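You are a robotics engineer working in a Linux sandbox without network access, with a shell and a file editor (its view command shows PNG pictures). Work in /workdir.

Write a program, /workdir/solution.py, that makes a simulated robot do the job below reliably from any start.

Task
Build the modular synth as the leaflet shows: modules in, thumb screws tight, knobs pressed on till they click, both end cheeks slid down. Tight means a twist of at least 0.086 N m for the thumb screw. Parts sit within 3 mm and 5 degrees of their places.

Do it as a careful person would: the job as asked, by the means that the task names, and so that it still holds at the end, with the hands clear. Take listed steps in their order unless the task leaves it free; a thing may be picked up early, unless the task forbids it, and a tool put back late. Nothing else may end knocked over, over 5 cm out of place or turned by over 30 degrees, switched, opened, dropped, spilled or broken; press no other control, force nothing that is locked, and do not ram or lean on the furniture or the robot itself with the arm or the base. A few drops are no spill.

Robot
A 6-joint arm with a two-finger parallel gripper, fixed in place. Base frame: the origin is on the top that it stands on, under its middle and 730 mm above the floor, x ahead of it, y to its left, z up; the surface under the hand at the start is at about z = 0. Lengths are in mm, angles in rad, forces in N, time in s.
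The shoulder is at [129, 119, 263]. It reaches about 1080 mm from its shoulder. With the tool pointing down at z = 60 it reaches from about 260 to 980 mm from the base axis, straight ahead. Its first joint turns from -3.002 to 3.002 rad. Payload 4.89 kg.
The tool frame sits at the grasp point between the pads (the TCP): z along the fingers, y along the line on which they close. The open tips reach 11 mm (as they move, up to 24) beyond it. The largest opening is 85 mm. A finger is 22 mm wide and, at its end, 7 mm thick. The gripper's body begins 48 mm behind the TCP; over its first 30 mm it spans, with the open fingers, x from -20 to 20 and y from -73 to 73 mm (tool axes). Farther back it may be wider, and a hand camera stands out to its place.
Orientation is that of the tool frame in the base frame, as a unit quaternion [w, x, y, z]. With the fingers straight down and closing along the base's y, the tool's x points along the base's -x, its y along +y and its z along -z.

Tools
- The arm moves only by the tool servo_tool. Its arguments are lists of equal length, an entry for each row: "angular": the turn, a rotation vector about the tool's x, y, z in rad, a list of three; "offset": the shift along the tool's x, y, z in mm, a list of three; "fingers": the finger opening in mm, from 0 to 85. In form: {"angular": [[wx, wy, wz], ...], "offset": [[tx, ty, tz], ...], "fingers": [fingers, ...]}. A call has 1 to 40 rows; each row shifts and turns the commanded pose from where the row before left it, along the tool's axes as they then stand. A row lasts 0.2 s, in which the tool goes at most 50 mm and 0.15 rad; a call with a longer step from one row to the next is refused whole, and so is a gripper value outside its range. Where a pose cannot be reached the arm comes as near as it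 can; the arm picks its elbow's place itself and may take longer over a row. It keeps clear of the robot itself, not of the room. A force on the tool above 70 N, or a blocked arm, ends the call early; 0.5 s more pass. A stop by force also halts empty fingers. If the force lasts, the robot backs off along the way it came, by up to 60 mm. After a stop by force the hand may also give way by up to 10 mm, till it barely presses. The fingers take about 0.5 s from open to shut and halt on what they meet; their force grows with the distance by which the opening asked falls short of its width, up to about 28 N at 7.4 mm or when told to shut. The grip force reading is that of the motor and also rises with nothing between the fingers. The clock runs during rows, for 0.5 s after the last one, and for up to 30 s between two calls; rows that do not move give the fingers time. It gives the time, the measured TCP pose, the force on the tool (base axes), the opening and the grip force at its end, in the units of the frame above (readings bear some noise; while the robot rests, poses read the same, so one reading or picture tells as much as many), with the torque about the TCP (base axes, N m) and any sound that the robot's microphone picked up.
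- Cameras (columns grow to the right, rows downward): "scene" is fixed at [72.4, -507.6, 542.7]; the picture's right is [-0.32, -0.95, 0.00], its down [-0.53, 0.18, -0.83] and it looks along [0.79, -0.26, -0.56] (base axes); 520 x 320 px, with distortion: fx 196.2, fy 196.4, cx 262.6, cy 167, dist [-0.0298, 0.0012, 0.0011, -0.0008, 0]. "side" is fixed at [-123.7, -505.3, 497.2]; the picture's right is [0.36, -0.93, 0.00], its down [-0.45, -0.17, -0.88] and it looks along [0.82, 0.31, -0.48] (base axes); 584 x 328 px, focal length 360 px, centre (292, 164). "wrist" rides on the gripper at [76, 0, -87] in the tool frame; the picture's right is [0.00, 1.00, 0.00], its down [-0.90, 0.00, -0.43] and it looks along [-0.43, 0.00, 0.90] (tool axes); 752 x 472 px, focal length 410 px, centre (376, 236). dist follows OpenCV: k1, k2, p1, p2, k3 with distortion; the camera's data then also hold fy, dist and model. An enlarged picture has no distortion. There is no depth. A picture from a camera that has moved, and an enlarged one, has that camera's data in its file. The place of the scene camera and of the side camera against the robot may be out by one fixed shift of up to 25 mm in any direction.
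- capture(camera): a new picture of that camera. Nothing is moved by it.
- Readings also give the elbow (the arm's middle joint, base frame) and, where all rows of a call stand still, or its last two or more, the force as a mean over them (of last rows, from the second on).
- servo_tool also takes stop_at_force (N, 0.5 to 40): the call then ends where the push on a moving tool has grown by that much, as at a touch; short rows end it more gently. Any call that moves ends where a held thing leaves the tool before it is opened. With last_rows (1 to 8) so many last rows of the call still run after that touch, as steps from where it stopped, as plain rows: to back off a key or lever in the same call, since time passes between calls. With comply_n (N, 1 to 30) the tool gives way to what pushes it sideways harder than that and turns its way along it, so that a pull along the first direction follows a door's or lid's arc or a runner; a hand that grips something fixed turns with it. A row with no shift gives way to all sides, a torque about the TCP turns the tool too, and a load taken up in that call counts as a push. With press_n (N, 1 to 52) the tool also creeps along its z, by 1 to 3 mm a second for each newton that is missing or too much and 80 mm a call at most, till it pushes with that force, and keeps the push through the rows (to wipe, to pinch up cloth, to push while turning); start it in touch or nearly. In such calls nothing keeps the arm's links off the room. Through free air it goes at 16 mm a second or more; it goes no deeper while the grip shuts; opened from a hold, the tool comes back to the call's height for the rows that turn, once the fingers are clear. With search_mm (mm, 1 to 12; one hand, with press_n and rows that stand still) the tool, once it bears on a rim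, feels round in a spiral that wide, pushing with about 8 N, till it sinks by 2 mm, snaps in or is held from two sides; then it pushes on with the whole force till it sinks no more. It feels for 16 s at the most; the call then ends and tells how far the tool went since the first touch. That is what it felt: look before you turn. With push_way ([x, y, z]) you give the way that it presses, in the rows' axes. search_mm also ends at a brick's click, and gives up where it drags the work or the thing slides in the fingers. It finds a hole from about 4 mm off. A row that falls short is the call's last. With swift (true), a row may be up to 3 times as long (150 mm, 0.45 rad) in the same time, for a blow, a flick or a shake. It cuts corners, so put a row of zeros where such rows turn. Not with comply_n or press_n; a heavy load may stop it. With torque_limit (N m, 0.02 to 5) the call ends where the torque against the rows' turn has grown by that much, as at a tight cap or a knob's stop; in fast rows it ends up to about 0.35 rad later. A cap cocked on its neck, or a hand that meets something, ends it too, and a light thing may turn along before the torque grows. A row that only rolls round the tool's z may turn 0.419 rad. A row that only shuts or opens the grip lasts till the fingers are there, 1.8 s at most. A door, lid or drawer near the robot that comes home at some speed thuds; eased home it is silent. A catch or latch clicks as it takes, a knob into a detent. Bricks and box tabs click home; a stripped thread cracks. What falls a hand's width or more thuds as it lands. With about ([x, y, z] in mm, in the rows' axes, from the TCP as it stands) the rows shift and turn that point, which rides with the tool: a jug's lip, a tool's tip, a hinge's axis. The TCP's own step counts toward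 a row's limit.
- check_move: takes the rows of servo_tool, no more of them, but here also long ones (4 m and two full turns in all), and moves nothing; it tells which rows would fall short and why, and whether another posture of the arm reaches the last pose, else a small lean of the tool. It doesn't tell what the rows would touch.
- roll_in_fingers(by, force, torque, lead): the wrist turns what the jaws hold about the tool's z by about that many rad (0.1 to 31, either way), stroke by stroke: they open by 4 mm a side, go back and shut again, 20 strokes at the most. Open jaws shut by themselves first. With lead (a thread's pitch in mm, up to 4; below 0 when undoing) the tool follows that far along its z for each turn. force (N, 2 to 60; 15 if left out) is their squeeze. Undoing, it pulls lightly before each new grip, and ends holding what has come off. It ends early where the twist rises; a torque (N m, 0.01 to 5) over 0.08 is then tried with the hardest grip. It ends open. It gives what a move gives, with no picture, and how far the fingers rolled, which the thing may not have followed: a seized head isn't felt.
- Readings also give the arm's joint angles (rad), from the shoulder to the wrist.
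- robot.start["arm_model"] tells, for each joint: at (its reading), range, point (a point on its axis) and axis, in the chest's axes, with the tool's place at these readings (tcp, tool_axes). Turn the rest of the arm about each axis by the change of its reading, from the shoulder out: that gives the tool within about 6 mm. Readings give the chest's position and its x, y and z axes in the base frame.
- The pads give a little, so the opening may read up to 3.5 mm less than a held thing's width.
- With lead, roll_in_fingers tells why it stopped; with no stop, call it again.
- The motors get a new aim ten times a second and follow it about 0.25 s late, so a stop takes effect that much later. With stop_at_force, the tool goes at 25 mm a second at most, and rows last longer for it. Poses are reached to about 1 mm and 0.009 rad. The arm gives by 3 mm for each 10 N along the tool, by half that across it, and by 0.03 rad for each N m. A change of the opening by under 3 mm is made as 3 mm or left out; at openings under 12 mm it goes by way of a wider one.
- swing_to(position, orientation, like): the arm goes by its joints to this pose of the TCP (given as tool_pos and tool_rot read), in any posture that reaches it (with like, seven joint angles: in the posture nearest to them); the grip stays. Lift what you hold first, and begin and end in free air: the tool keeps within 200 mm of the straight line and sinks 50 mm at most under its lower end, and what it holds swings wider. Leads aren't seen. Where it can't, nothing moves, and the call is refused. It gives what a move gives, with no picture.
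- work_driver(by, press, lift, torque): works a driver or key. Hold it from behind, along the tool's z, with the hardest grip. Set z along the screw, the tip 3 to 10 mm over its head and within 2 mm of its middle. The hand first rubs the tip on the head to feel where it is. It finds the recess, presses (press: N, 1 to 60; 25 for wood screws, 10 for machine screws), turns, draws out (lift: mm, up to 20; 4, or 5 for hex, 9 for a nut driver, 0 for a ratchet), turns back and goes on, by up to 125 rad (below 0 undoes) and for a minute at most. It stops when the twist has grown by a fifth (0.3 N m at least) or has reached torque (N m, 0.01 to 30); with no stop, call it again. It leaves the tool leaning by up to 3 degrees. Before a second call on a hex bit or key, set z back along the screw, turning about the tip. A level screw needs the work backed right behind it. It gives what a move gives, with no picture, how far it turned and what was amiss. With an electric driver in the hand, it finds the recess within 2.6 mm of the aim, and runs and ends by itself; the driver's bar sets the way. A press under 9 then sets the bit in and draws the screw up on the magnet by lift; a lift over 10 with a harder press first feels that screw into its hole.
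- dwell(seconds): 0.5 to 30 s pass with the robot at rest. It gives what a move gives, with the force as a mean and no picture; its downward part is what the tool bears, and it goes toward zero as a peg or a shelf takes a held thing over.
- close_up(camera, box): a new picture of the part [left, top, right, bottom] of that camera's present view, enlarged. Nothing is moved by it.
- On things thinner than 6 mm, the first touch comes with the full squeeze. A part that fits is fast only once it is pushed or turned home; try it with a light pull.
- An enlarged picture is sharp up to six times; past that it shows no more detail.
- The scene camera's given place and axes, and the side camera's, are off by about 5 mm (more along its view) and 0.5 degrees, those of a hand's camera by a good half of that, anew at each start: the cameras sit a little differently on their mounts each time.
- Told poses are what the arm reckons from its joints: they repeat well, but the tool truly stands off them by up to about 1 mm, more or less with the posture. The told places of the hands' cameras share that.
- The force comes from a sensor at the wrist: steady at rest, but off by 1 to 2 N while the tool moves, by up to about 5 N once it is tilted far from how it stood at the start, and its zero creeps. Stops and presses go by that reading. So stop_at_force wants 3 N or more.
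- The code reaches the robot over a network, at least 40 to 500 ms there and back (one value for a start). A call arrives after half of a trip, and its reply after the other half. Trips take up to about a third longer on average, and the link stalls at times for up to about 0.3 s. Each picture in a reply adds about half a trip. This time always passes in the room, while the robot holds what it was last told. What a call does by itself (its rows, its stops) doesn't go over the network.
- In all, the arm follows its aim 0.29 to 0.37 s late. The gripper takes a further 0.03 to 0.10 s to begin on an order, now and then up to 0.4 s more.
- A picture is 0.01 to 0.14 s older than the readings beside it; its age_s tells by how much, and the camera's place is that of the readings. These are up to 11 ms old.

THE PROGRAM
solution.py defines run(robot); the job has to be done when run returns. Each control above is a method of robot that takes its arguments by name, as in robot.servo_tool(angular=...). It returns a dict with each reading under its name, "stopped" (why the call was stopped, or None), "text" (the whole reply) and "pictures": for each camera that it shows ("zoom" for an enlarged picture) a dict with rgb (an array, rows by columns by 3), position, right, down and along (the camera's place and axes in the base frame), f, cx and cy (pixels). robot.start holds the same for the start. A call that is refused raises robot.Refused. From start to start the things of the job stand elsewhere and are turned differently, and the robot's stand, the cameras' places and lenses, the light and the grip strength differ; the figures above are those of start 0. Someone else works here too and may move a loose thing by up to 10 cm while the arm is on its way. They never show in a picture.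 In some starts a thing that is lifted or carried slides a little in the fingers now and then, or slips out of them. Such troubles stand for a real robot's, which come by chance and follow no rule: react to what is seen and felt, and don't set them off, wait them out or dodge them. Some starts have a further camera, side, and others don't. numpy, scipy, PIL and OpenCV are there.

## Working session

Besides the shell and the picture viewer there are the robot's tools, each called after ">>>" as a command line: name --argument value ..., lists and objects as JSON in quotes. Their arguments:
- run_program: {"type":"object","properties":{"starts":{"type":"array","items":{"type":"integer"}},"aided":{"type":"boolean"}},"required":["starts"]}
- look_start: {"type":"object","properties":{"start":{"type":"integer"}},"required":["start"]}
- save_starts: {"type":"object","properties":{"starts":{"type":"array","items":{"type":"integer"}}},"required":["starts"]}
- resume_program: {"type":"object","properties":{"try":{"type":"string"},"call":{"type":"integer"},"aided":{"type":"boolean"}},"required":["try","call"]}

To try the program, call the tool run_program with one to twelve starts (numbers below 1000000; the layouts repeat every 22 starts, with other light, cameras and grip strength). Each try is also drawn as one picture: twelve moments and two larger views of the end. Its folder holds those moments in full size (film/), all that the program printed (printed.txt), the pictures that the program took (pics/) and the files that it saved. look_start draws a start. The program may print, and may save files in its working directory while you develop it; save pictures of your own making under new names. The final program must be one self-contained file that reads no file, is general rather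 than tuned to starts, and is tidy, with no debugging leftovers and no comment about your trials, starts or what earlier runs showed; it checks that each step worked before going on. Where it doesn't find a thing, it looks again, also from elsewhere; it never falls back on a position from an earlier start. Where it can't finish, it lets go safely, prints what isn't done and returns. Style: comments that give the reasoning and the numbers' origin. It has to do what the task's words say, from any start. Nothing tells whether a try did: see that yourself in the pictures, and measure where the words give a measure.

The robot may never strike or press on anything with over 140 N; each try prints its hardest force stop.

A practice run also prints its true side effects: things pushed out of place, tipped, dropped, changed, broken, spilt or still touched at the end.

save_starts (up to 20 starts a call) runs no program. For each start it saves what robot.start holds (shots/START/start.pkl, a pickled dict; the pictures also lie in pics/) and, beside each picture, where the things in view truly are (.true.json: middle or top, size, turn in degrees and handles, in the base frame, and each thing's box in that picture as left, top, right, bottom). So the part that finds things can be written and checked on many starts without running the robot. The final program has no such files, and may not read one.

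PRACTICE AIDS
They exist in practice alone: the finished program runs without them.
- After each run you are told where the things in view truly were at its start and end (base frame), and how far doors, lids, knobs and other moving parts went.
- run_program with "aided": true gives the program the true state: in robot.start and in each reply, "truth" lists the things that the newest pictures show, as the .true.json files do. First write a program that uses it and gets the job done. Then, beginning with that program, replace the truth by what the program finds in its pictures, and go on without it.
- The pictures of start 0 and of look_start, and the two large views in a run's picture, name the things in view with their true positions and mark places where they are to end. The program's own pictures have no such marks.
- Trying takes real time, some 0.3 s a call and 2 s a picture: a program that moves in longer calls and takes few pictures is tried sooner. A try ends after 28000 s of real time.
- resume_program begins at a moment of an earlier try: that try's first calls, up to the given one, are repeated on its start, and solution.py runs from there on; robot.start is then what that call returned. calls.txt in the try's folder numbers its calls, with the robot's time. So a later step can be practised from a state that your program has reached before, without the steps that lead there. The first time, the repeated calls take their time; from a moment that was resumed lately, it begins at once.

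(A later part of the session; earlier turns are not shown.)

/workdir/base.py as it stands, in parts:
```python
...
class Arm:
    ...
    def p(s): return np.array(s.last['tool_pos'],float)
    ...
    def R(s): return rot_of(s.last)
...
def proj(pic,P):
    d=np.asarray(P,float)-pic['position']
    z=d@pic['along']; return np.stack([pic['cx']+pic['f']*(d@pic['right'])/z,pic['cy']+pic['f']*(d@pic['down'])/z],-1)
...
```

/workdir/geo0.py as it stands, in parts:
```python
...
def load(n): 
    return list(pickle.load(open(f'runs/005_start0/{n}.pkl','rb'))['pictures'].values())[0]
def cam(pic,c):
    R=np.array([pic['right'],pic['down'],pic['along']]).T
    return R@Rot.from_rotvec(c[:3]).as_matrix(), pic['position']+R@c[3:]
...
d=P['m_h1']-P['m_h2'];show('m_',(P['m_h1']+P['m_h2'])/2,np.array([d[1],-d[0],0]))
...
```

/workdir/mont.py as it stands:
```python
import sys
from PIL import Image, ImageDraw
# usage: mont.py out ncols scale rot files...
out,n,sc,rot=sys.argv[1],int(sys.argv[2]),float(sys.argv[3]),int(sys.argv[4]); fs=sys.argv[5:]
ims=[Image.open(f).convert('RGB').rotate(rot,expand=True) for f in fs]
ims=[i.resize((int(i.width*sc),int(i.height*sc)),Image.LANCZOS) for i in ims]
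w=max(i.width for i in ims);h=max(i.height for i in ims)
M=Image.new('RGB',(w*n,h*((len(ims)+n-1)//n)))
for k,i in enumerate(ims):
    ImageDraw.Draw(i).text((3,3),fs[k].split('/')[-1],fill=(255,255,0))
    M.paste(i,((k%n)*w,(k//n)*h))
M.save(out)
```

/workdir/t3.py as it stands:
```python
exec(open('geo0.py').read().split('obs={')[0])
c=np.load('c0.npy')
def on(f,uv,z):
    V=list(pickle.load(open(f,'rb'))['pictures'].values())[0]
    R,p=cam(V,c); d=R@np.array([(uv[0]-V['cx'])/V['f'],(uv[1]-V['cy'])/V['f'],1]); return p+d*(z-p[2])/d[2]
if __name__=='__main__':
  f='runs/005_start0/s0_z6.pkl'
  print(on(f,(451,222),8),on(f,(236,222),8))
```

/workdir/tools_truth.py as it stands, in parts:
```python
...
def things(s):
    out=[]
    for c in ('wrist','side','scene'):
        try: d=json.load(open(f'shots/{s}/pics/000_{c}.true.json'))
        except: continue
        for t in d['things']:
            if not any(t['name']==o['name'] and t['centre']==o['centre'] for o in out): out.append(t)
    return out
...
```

View /workdir/v/a.png

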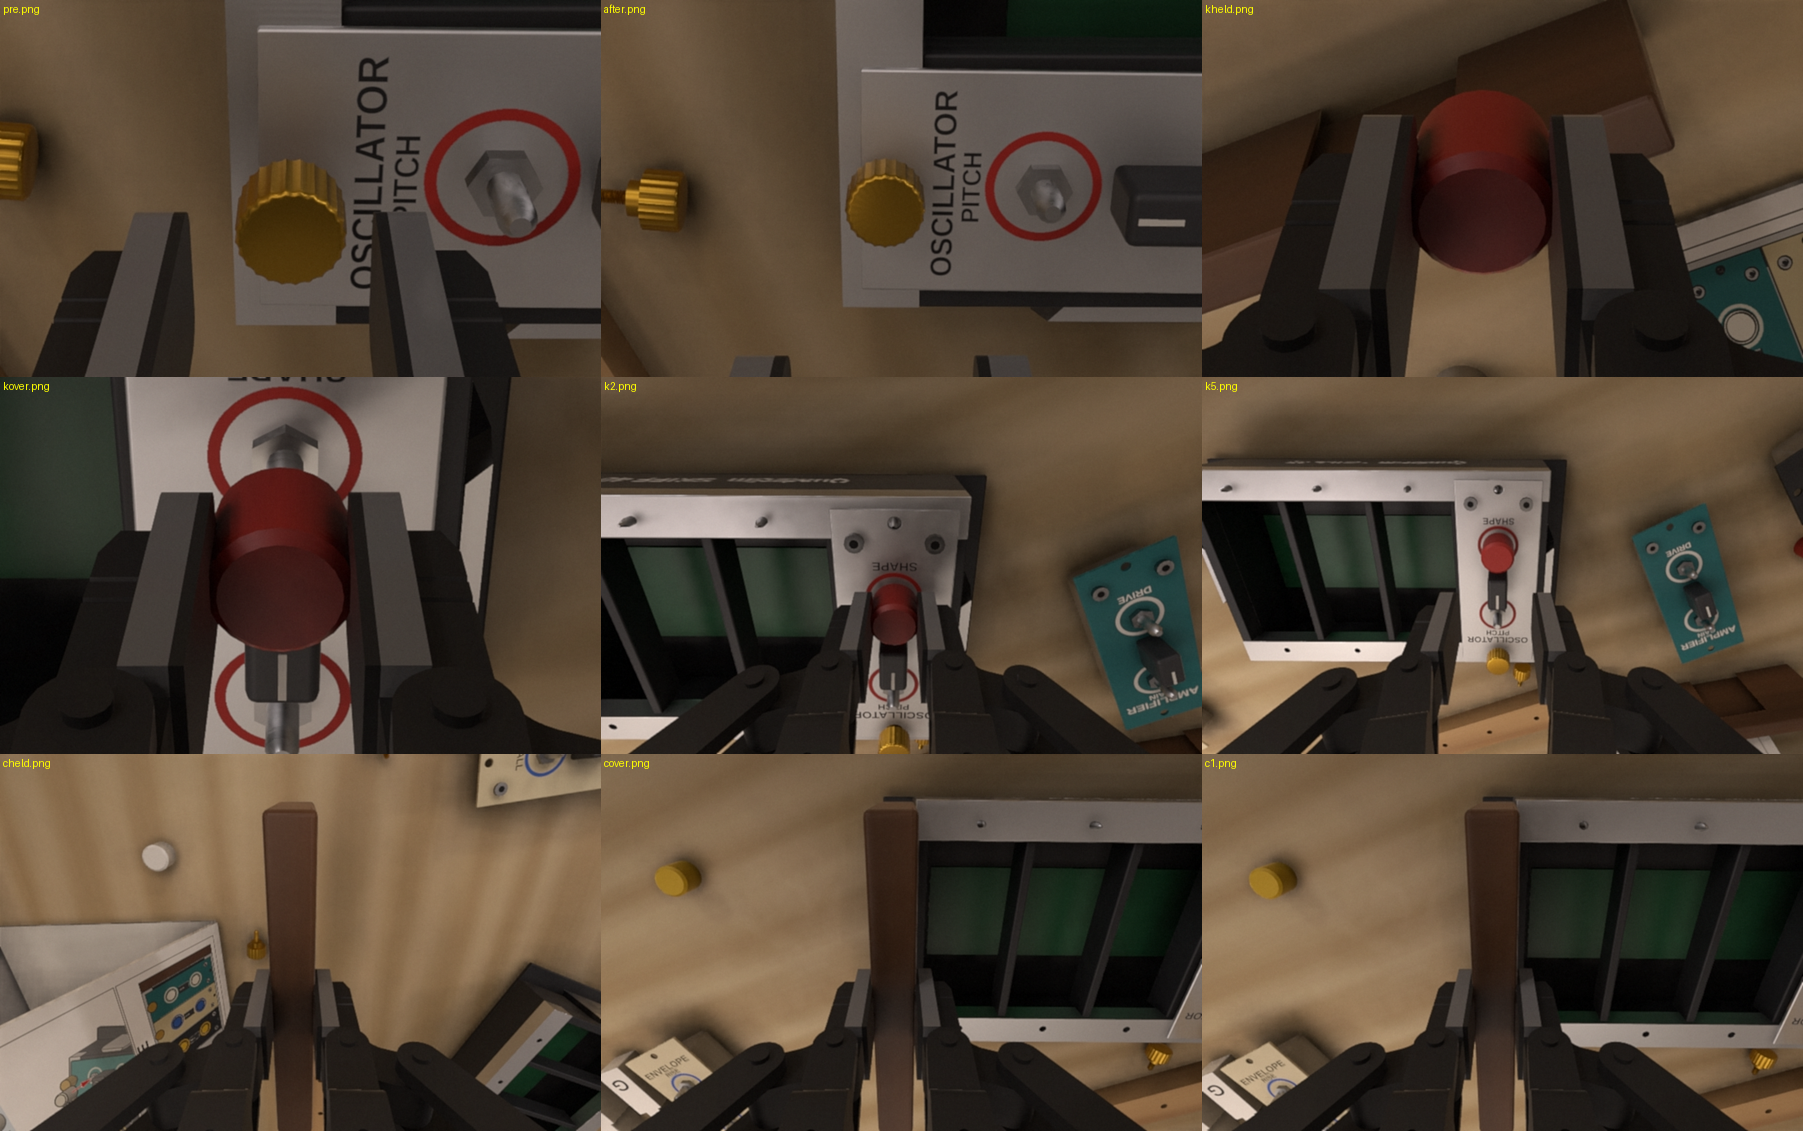

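```bash
cd /workdir; cat > t4.py <<'E'
exec(open('t3.py').read().replace("__name__=='__main__'","0"))
L=lambda f:list(pickle.load(open(f,'rb'))['pictures'].values())[0]
for n in ('k4','k5','c2','c3'): print(n,L(f'runs/009_start0/{n}.pkl')['position'])
def tri(o):
    A=np.zeros((3,3));b=np.zeros(3);ds=[]
    for f,uv in o:
        V=L(f);R,p=cam(V,c); d=R@np.array([(uv[0]-V['cx'])/V['f'],(uv[1]-V['cy'])/V['f'],1]);d/=np.linalg.norm(d)
        M=np.eye(3)-np.outer(d,d);A+=M;b+=M@p
    return np.linalg.solve(A,b)
t0,t1,t2=[f'runs/005_start0/top{i}.pkl' for i in range(3)]; a2='runs/004_start0/a2.pkl'; a3='runs/003_start0/a2.pkl'
print('leaflet bottom near',on(t0,(240,244),2),on(a3,(240,227),2),on(a2,(752-819/1.5,472-640/1.5),2))
print('leaflet bottom far',on(t1,(990-752,255),2),on(a3,(634,196),2))
print('foot',on(t0,(112,247),0))
print('leaflet2 bottom',on(t0,(242,55),2),on(t2,(278,720-472),2),'foot',on(t0,(116,57),0))
print('table',on(t0,(638,40),0),on(t0,(638,400),0),on(t0,(112,100),0),on(t1,(1150-752,366),0))
print('plate',tri([(t0,(399,12)),(t2,(392,552-472))]),on(t0,(399,12),100),on(t0,(660,11),100),on(t2,(392,80),100),on(t2,(320,3),100),on(t2,(470,2),100))
# leaflet top corners in a2 (rotated picture coordinates)
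V=L(a2);R,p=cam(V,c)
for uv,X in (((750,213),505),((141,220),None)):
    u,v=752-uv[0]/1.5,472-uv[1]/1.5; d=R@np.array([(u-376)/410.1,(v-236)/410.1,1])
    for X in (513,516,886,890): print(X,p+d*(X-p[0])/d[0])
E
python3 t4.py
```

```text
k4 [ 760.1 -105.5  164.9]
k5 [ 762.1 -105.1  237.6]
c2 [573.9 -51.4 202.9]
c3 [574.6 -51.6 252.1]
leaflet bottom near [ 461.6  -453.94    2.  ] [ 462.85 -453.54    2.  ] [ 463.72 -456.85    2.  ]
leaflet bottom far [ 883.   -456.49    2.  ] [ 893.95 -479.95    2.  ]
foot [ 464.63 -648.98    0.  ]
leaflet2 bottom [ 175.72 -448.87    2.  ] [ 176.36 -448.17    2.  ] foot [ 176.13 -641.06    0.  ]
table [157.53 150.77   0.  ] [702.12 145.54   0.  ] [ 241.44 -647.56    0.  ] [1091.85 -207.11    0.  ]
plate [ 148.08 -214.52   66.44] [ 166.59 -216.56  100.  ] [168.41 115.03 100.  ] [ 155.8  -224.49  100.  ] [  47.97 -218.87  100.  ] [ 158.01 -111.39  100.  ]
513 [ 513.   -501.39  271.45]
516 [ 516.   -495.26  271.83]
886 [886.   260.86 319.02]
890 [890.   269.03 319.53]
513 [513.   216.4  315.09]
516 [516.   209.76 314.69]
886 [ 886.   -608.51  266.17]
890 [ 890.   -617.36  265.65]
```

```bash
cd /workdir
mkdir -p src; cat > src/10_geometry.py <<'E'
import cv2
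import numpy as np
from scipy import ndimage, optimize, spatial
from scipy.spatial.transform import Rotation

X, Y, Z = np.eye(3)
DEG = np.pi / 180


class Trouble(Exception):
    """A step did not work. The message says which, and what was seen or felt."""


# ------------------------------------------------------------------------------------------------
# Poses: 4 x 4 matrices, lengths in mm
# ------------------------------------------------------------------------------------------------

def pose(axes=np.eye(3), place=(0, 0, 0)):
    matrix = np.eye(4)
    matrix[:3, :3], matrix[:3, 3] = axes, place
    return matrix


def shift(place):
    return pose(place=place)


def turn(vector):
    return pose(Rotation.from_rotvec(vector).as_matrix())


def flat(x, y, yaw, z=0.0):
    """The pose of a thing that stands level."""
    return shift((x, y, z)) @ turn(yaw * Z)


def inverse(frame):
    return pose(frame[:3, :3].T, -frame[:3, :3].T @ frame[:3, 3])


def apply(frame, points):
    return np.asarray(points, float) @ frame[:3, :3].T + frame[:3, 3]


def unit(vectors):
    return vectors / np.maximum(np.linalg.norm(vectors, axis=-1, keepdims=True), 1e-9)


def yaw_of(frame):
    return np.arctan2(frame[1, 0], frame[0, 0])


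def heading(angle):
    return np.array([np.cos(angle), np.sin(angle), 0.0])


def turn_between(first, second):
    """The rotation vector from one pose to another, in the first one's axes."""
    return Rotation.from_matrix(first[:3, :3].T @ second[:3, :3]).as_rotvec()


def distance(first, second):
    return np.linalg.norm(first[:3, 3] - second[:3, 3])


def downward(yaw, pitch=0.0, roll=0.0):
    """Tool axes with the fingers down and the camera looking towards yaw.

    A positive pitch swings the fingertips back towards the camera's side and so lowers the camera.
    """
    return turn(yaw * Z) @ pose(np.diag([-1.0, 1.0, -1.0])) @ turn(pitch * Y) @ turn(roll * X)


class Kinematics:
    """The arm in closed form: a turning base, three parallel joints and two more at the wrist."""

    def __init__(self, start):
        model = start["arm_model"]
        points, axes = np.array(model["point"]), np.array(model["axis"])
        tcp, across = np.array(model["tcp"]), axes[1]
        wrist = points[6] + axes[6] * ((points[5] - points[6]) @ axes[6])
        self.shoulder = points[0] + start["chest position"]
        self.upper, self.fore, self.link = (
            np.linalg.norm(np.cross(far - near, across))
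            for near, far in ((points[1], points[3]), (points[3], points[4]), (points[4], wrist)))
        self.sideways = (wrist - points[0]) @ across
        self.tool = np.linalg.norm(tcp - wrist)
        self.ranges = np.delete(model["range"], 2, axis=0)     # the third entry is a dummy joint

    def chain(self, joints):
        """The tool's pose, the elbow, the forearm's end and the arm's sideways direction."""
        base, lift, bend, pitch, swing, roll = joints
        out, across = heading(base), heading(base + np.pi / 2)
        elbow = self.shoulder + self.upper * (np.sin(lift) * out + np.cos(lift) * Z)
        end = elbow + self.fore * (np.sin(lift + bend) * out + np.cos(lift + bend) * Z)
        frame = turn(base * Z) @ turn((lift + bend - pitch) * Y)
        wrist = end + self.link * frame[:3, 0] + self.sideways * across
        frame = frame @ turn((np.pi / 2 - swing) * X) @ downward(-roll)
        return pose(frame[:3, :3], wrist + self.tool * frame[:3, 2]), elbow, end, across

    def solve(self, tool):
        """Joint angles for a tool pose in the start's posture, or None if there are none to spare."""
        along = tool[:3, 2]
        wrist = tool[:3, 3] - self.tool * along - self.shoulder
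        radius = np.hypot(wrist[0], wrist[1])
        if radius < 1.2 * self.sideways:
            return None
        base = np.arctan2(wrist[1], wrist[0]) - np.arcsin(self.sideways / radius)
        out, across = heading(base), heading(base + np.pi / 2)
        swing = np.arccos(np.clip(along @ across, -1, 1))
        lean = np.arctan2(-along @ out, -along[2])
        ahead, up = wrist @ out - self.link * np.cos(lean), wrist[2] + self.link * np.sin(lean)
        cosine = (ahead ** 2 + up ** 2 - self.upper ** 2 - self.fore ** 2) / (2 * self.upper * self.fore)
        if abs(cosine) > 1 or np.sin(swing) < 0.3:
            return None
        bend = np.arccos(cosine)
        lift = np.arctan2(ahead, up) - np.arctan2(self.fore * np.sin(bend), self.upper + self.fore * cosine)
        back = -(np.cos(lean) * out - np.sin(lean) * Z)
        roll = np.arctan2(np.cross(along, back) @ tool[:3, 0], back @ tool[:3, 0])
        joints = np.array([base, lift, bend, lift + bend - lean, swing, roll])
        # The elbow needs more room than the rest: nearly straight, it swings far for a millimetre.
        spare = np.array([0.05, 0.05, 0.03, 0.05, 0.05, 0.08])
        inside = (joints > self.ranges[:, 0] + spare) & (joints < self.ranges[:, 1] - spare)
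        return joints if inside.all() and bend > 0.14 else None
E
cat > t5.py <<'E'
exec(open('src/10_geometry.py').read())
import pickle
np.set_printoptions(precision=3,suppress=True,linewidth=200)
for s in (0,4):
    st=pickle.load(open(f'shots/{s}/start.pkl','rb')); K=Kinematics(st); print(vars(K))
for tag,r in pickle.load(open('runs/006_start0/L.pkl','rb'))[-4:]:
    w,x,y,z=r['tool_rot'];T=pose(Rotation.from_quat([x,y,z,w]).as_matrix(),r['tool_pos'])
    q=K.solve(T); print(q,r['joint angles'], None if q is None else np.abs(K.chain(q)[0]-T).max())
T=shift([659.9,-270.1,289.1])@downward(-np.pi/2-0.17,-0.85);q=K.solve(T); print(q,'[-0.358, 0.476, 0.0, 1.663, 2.344, 2.393, 1.293]',np.abs(K.chain(q)[0]-T).max())
# reach of the finger tips by direction of lean
for zt in (6,45):
  for d in range(-90,91,15):
    best=[]
    for tilt in (0,15,30,45,55):
        m=0
        for r in range(880,1100,2):
            T=shift([60+r,0,zt])@downward(d*DEG,-tilt*DEG)@shift([0,0,-24])
            if K.solve(T) is not None: m=r
        best.append(m)
    print(zt,d,best)
E
python3 t5.py
```

```text
{'shoulder': array([ 60.1,  -0.1, 263.1]), 'upper': np.float64(424.9742418741244), 'fore': np.float64(391.99620288034015), 'link': np.float64(100.02280829764085), 'sideways': np.float64(134.03947891362802), 'tool': np.float64(242.03384669830356), 'ranges': array([[-2.967,  2.967],
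       [-1.658,  1.955],
       [ 0.035,  2.862],
       [-1.152,  4.765],
       [-2.967,  2.967],
       [-3.054,  3.054]])}
{'shoulder': array([ 59.8,   0. , 262.9]), 'upper': np.float64(424.997071538562), 'fore': np.float64(391.96458298465126), 'link': np.float64(99.93505937148245), 'sideways': np.float64(133.950098077431), 'tool': np.float64(242.06963467003862), 'ranges': array([[-2.967,  2.967],
       [-1.658,  1.955],
       [ 0.035,  2.862],
       [-1.152,  4.765],
       [-2.967,  2.967],
       [-3.054,  3.054]])}
[-0.264  0.487  2.345  2.838  1.571 -0.266] [-0.265, 0.487, 0.0, 2.346, 2.838, 1.571, -0.267] 2.1671553440683056e-13
[-0.782 -0.144  2.379  2.233  1.573  0.188] [-0.784, -0.145, 0.0, 2.379, 2.234, 1.573, 0.187] 5.684341886080802e-14
[-0.782 -0.144  2.38   2.234  1.573 -1.377] [-0.782, -0.145, 0.0, 2.381, 2.236, 1.573, -1.377] 2.842170943040401e-14
[-0.789 -0.149  2.387  2.243  1.563 -2.963] [-0.789, -0.148, 0.0, 2.388, 2.243, 1.562, -2.964] 5.684341886080802e-14
[-0.355  0.478  1.664  2.348  2.402  1.295] [-0.358, 0.476, 0.0, 1.663, 2.344, 2.393, 1.293] 1.1368683772161603e-13
6 -90 [924, 920, 914, 902, 892]
6 -75 [924, 938, 946, 948, 942]
6 -60 [924, 954, 976, 986, 982]
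6 -45 [924, 968, 1002, 1018, 1016]
6 -30 [924, 980, 1022, 1046, 1048]
6 -15 [924, 986, 1034, 1064, 1070]
6 0 [924, 988, 1040, 1072, 1078]
6 15 [924, 986, 1036, 1068, 1074]
6 30 [924, 980, 1026, 1054, 1058]
6 45 [924, 970, 1006, 1030, 1034]
6 60 [924, 956, 980, 996, 1000]
6 75 [924, 938, 948, 952, 950]
6 90 [924, 920, 912, 898, 884]
45 -90 [922, 920, 914, 904, 894]
45 -75 [922, 938, 948, 950, 948]
45 -60 [922, 954, 978, 990, 988]
45 -45 [922, 968, 1004, 1024, 1024]
45 -30 [922, 980, 1024, 1050, 1056]
45 -15 [922, 986, 1038, 1070, 1078]
45 0 [922, 988, 1042, 1076, 1086]
45 15 [922, 986, 1040, 1074, 1082]
45 30 [922, 980, 1028, 1058, 1066]
45 45 [922, 970, 1008, 1034, 1040]
45 60 [922, 956, 982, 1000, 1006]
45 75 [922, 938, 948, 954, 952]
45 90 [922, 920, 912, 898, 884]
```

```bash
cd /workdir; cat > dev_collect.py <<'E'
import pickle
CAMERA=shift((76.3,0,-87))
STATIONS=[(250,-130,480,.2),(430,-130,480,.2),(610,-130,480,.2),(790,-100,410,-.1),(750,-400,410,-.1),(600,-400,480,.2),(420,-400,480,.2),(240,-400,480,.2)]
class A:
    def __init__(s,robot): s.r=robot; s.last=robot.start; s.K=Kinematics(robot.start); s.w=85.; s.log=[]
    @property
    def tool(s):
        w,x,y,z=s.last['tool_rot']; return pose(Rotation.from_quat([x,y,z,w]).as_matrix(),s.last['tool_pos'])
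    def go(s,T):
        q0=np.delete(s.last['joint angles'],2); q1=s.K.solve(T)
        if q1 is None: print('no ik',T[:3,3]); return False
        n=1
        while True:
            P=[s.tool]+[s.K.chain(q0+(q1-q0)*i/n)[0] for i in range(1,n+1)]
            if all(distance(a,b)<48 and np.linalg.norm(turn_between(a,b))<.145 for a,b in zip(P,P[1:])): break
            n+=1
        P+=[P[-1]]*2
        for i in range(0,len(P)-1,40):
            Q=P[i:i+41]
            s.last=s.r.servo_tool(angular=[turn_between(a,b).tolist() for a,b in zip(Q,Q[1:])],offset=[(inverse(a)@b)[:3,3].tolist() for a,b in zip(Q,Q[1:])],fingers=[s.w]*(len(Q)-1))
        if distance(s.tool,T)>4: print('short',T[:3,3],s.last['text'][-200:])
        return True
    def cap(s,name,cam='wrist',box=None):
        r=s.r.capture(camera=cam) if box is None else s.r.close_up(camera=cam,box=box)
        s.log.append(dict(name=name,pic=list(r['pictures'].values())[0],truth=r.get('truth'),tool=s.tool,w=s.last['gripper_width']))
        return s.log[-1]['pic']
def run(robot):
    a=A(robot)
    a.go(shift([0,0,390-a.tool[2,3]])@a.tool)
    for i,(x,y,z,p) in enumerate(STATIONS):
        a.go(shift([x,y,z])@downward(0,p)@inverse(CAMERA)); a.cap(f's{i}')
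    sk=[t for t in robot.start['truth'] if 'skiff' in t['name']][0]; P=np.array(sk['centre'][:2]+[52.])
    a.go(shift([P[0],P[1],350])@downward(0))
    for i,(yaw,pitch,d) in enumerate([(-2.2,0.1,280),(-0.9,-0.45,300),(-0.2,0.45,400),(0.9,0,240),(2.2,0.1,280)]):
        ang=np.arctan2(P[1],P[0]-60)-0.25+yaw; al=0.4445+np.arctan2(170-236,410)
        if a.go(shift(P)@downward(ang,pitch)@shift(-d*np.array([-np.sin(al),0,np.cos(al)]))@inverse(CAMERA)): a.cap(f'c{i}',box=[141,22,611,317])
    if sk['centre'][0]==651:
        a.go(shift([500,-200,400])@downward(0)); 
        for w in (20,40):
          a.w=w
          for nm,yaw in (('a',0.33),('b',0.33-np.pi/2)):
            a.go(shift([330,-350,200])@downward(yaw)); pic=robot.start['pictures']['side']
            for z,k in ((215,6),(290,3)):
                d=np.array([330,-350,z])-pic['position']; u=pic['cx']+pic['f']*d@pic['right']/(d@pic['along']); v=pic['cy']+pic['f']*d@pic['down']/(d@pic['along'])
                a.cap(f'g{w}{nm}{k}','side',[int(u-292/k),int(v-164/k),int(u+292/k),int(v+164/k)])
    pickle.dump((robot.start['arm_model'],robot.start['truth'],a.log),open('log.pkl','wb'))
E
cat src/10_geometry.py dev_collect.py > solution.py; python3 - <<'E'
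exec(open('solution.py').read())
st=pickle.load(open(f'shots/0/start.pkl','rb')); K=Kinematics(st)
for x,y,z,p in STATIONS:
    T=shift([x,y,z])@downward(0,p)@inverse(CAMERA); print(T[:3,3].round(),K.solve(T))
E
```

```text
[ 307. -130.  380.] [-0.84243742 -0.48303026  2.07753668  1.46038341  1.71960545 -0.83242467]
[ 487. -130.  380.] [-0.54209642 -0.02936767  1.73834281  1.53704229  1.67347672 -0.53323982]
[ 667. -130.  380.] [-0.39760046  0.39828656  1.22265721  1.43617822  1.64779858 -0.39046298]
[ 875. -100.  331.] [-0.29479664  0.76330327  0.82752036  1.68653665  1.54178613 -0.29340716]
[ 835. -400.  331.] [-0.64797145  0.98143395  0.42384432  1.4851061   1.51050332 -0.64556291]
[ 657. -400.  380.] [-0.73211898  0.651494    0.84099146  1.34284494  1.70398974 -0.72212007]
[ 477. -400.  380.] [-0.92995925  0.26211704  1.42306115  1.5645728   1.73072973 -0.92028257]
[ 297. -400.  380.] [-1.22712149 -0.03242683  1.76787026  1.66724635  1.75895634 -1.22068404]
```

>>> run_program --starts '[0,1,2]' --aided true

```text
start 0: the program ran to its end; ended at 58 s after 41 calls; force stops 0; side effects: none; picture: runs/010_start0/film.png
truly, at the start (base frame, mm): synth skiff middle [651.0, -166.0, 30.0], turned 157.0 degrees; oscillator module middle [449.0, -241.0, 24.0], turned 171.0 degrees; filter module middle [975.0, -212.0, 24.0], turned 107.0 degrees; envelope module middle [345.0, -206.0, 24.0], turned 7.0 degrees; amplifier module middle [843.0, -278.0, 24.0], turned -175.0 degrees; wooden end cheek middle [853.0, -409.0, 28.0], turned -99.0 degrees; wooden end cheek middle [436.0, -386.0, 28.0], turned -91.0 degrees; thumb screw middle [872.0, -26.0, 8.0], turned -110.0 degrees; thumb screw middle [688.0, -321.0, 8.0], turned 61.0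 degrees; thumb screw middle [336.0, -329.0, 8.0], turned -150.0 degrees; thumb screw middle [482.0, -422.0, 8.0], turned -5.0 degrees; red knob middle [943.0, -291.0, 9.0], turned -23.0 degrees; red knob middle [484.0, -341.0, 9.0], turned 9.0 degrees; yellow knob middle [819.0, -22.0, 9.0], turned 63.0 degrees; yellow knob middle [428.0, -47.0, 9.0], turned 39.0 degrees; blue knob middle [289.0, -411.0, 9.0], turned -99.0 degrees
truly, at the end (base frame, mm): synth skiff middle [651.0, -166.0, 30.0], turned 157.0 degrees; oscillator module middle [449.0, -241.0, 24.0], turned 171.0 degrees; filter module middle [975.0, -212.0, 24.0], turned 107.0 degrees; envelope module middle [345.0, -206.0, 24.0], turned 7.0 degrees; amplifier module middle [843.0, -278.0, 24.0], turned -175.0 degrees; wooden end cheek middle [853.0, -409.0, 28.0], turned -99.0 degrees; wooden end cheek middle [436.0, -386.0, 28.0], turned -91.0 degrees; thumb screw middle [872.0, -26.0, 8.0], turned -110.0 degrees; thumb screw middle [688.0, -321.0, 8.0], turned 61.0 degrees; thumb screw middle [336.0, -329.0, 8.0], turned -150.0 degrees; thumb screw middle [482.0, -422.0, 8.0], turned -5.0 degrees; red knob middle [943.0, -291.0, 9.0], turned -23.0 degrees; red knob middle [484.0, -341.0, 9.0], turned 9.0 degrees; yellow knob middle [819.0, -22.0, 9.0], turned 63.0 degrees; yellow knob middle [428.0, -47.0, 9.0], turned 39.0 degrees; blue knob middle [289.0, -411.0, 9.0], turned -99.0 degrees

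start 1: the program ran to its end; ended at 51 s after 28 calls; force stops 0; side effects: none; picture: runs/010_start1/film.png
truly, at the start (base frame, mm): synth skiff middle [702.0, -131.0, 30.0], turned 22.0 degrees; oscillator module middle [514.0, -254.0, 24.0], turned -174.0 degrees; filter module middle [1065.0, -177.0, 24.0], turned -21.0 degrees; envelope module middle [425.0, -258.0, 24.0], turned -179.0 degrees; amplifier module middle [900.0, -227.0, 24.0], turned 167.0 degrees; wooden end cheek middle [955.0, -428.0, 28.0], turned -100.0 degrees; wooden end cheek middle [395.0, -546.0, 28.0], turned 134.0 degrees; thumb screw middle [852.0, -448.0, 8.0], turned -30.0 degrees; thumb screw middle [786.0, -340.0, 8.0], turned 111.0 degrees; thumb screw middle [648.0, -364.0, 8.0], turned 13.0 degrees; thumb screw middle [421.0, -417.0, 8.0], turned 19.0 degrees; red knob middle [984.0, -490.0, 9.0], turned 73.0 degrees; red knob middle [509.0, -145.0, 9.0], turned -50.0 degrees; yellow knob middle [741.0, -364.0, 9.0], turned -164.0 degrees; yellow knob middle [587.0, -463.0, 9.0], turned -78.0 degrees; blue knob middle [846.0, -399.0, 9.0], turned -118.0 degrees
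truly, at the end (base frame, mm): synth skiff middle [702.0, -131.0, 30.0], turned 22.0 degrees; oscillator module middle [514.0, -254.0, 24.0], turned -174.0 degrees; filter module middle [1065.0, -177.0, 24.0], turned -21.0 degrees; envelope module middle [425.0, -258.0, 24.0], turned -179.0 degrees; amplifier module middle [900.0, -227.0, 24.0], turned 167.0 degrees; wooden end cheek middle [955.0, -428.0, 28.0], turned -100.0 degrees; wooden end cheek middle [395.0, -546.0, 28.0], turned 134.0 degrees; thumb screw middle [852.0, -448.0, 8.0], turned -30.0 degrees; thumb screw middle [786.0, -340.0, 8.0], turned 111.0 degrees; thumb screw middle [648.0, -364.0, 8.0], turned 13.0 degrees; thumb screw middle [421.0, -417.0, 8.0], turned 19.0 degrees; red knob middle [984.0, -490.0, 9.0], turned 73.0 degrees; red knob middle [509.0, -145.0, 9.0], turned -50.0 degrees; yellow knob middle [741.0, -364.0, 9.0], turned -164.0 degrees; yellow knob middle [587.0, -463.0, 9.0], turned -78.0 degrees; blue knob middle [846.0, -399.0, 9.0], turned -118.0 degrees

start 2: the program ran to its end; ended at 48 s after 26 calls; force stops 0; side effects: none; picture: runs/010_start2/film.png
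truly, at the start (base frame, mm): synth skiff middle [649.0, -302.0, 30.0], turned -179.0 degrees; oscillator module middle [452.0, -313.0, 24.0], turned 168.0 degrees; filter module middle [986.0, -248.0, 24.0], turned -157.0 degrees; envelope module middle [323.0, -137.0, 24.0], turned 157.0 degrees; amplifier module middle [780.0, -53.0, 24.0], turned -124.0 degrees; wooden end cheek middle [835.0, -421.0, 28.0], turned -99.0 degrees; wooden end cheek middle [356.0, -456.0, 28.0], turned -96.0 degrees; thumb screw middle [825.0, -210.0, 8.0], turned -168.0 degrees; thumb screw middle [474.0, -412.0, 8.0], turned -37.0 degrees; thumb screw middle [370.0, -496.0, 8.0], turned -170.0 degrees; red knob middle [830.0, -371.0, 9.0], turned 135.0 degrees; red knob middle [485.0, -74.0, 9.0], turned -54.0 degrees; yellow knob middle [642.0, -119.0, 9.0], turned 158.0 degrees; yellow knob middle [444.0, -209.0, 9.0], turned -16.0 degrees; blue knob middle [865.0, -212.0, 9.0], turned 177.0 degrees; blue knob middle [324.0, -293.0, 9.0], turned -31.0 degrees
truly, at the end (base frame, mm): synth skiff middle [649.0, -302.0, 30.0], turned -179.0 degrees; oscillator module middle [452.0, -313.0, 24.0], turned 168.0 degrees; filter module middle [986.0, -248.0, 24.0], turned -157.0 degrees; envelope module middle [323.0, -137.0, 24.0], turned 157.0 degrees; amplifier module middle [780.0, -53.0, 24.0], turned -124.0 degrees; wooden end cheek middle [835.0, -421.0, 28.0], turned -99.0 degrees; wooden end cheek middle [356.0, -456.0, 28.0], turned -96.0 degrees; thumb screw middle [871.0, -348.0, 8.0], turned 114.0 degrees; thumb screw middle [825.0, -210.0, 8.0], turned -168.0 degrees; thumb screw middle [474.0, -412.0, 8.0], turned -37.0 degrees; thumb screw middle [370.0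, -496.0, 8.0], turned -170.0 degrees; red knob middle [830.0, -371.0, 9.0], turned 135.0 degrees; red knob middle [485.0, -74.0, 9.0], turned -54.0 degrees; yellow knob middle [642.0, -119.0, 9.0], turned 158.0 degrees; yellow knob middle [444.0, -209.0, 9.0], turned -16.0 degrees; blue knob middle [865.0, -212.0, 9.0], turned 177.0 degrees
no ik [ 707.23413658 -379.07992307  335.03358283]
```

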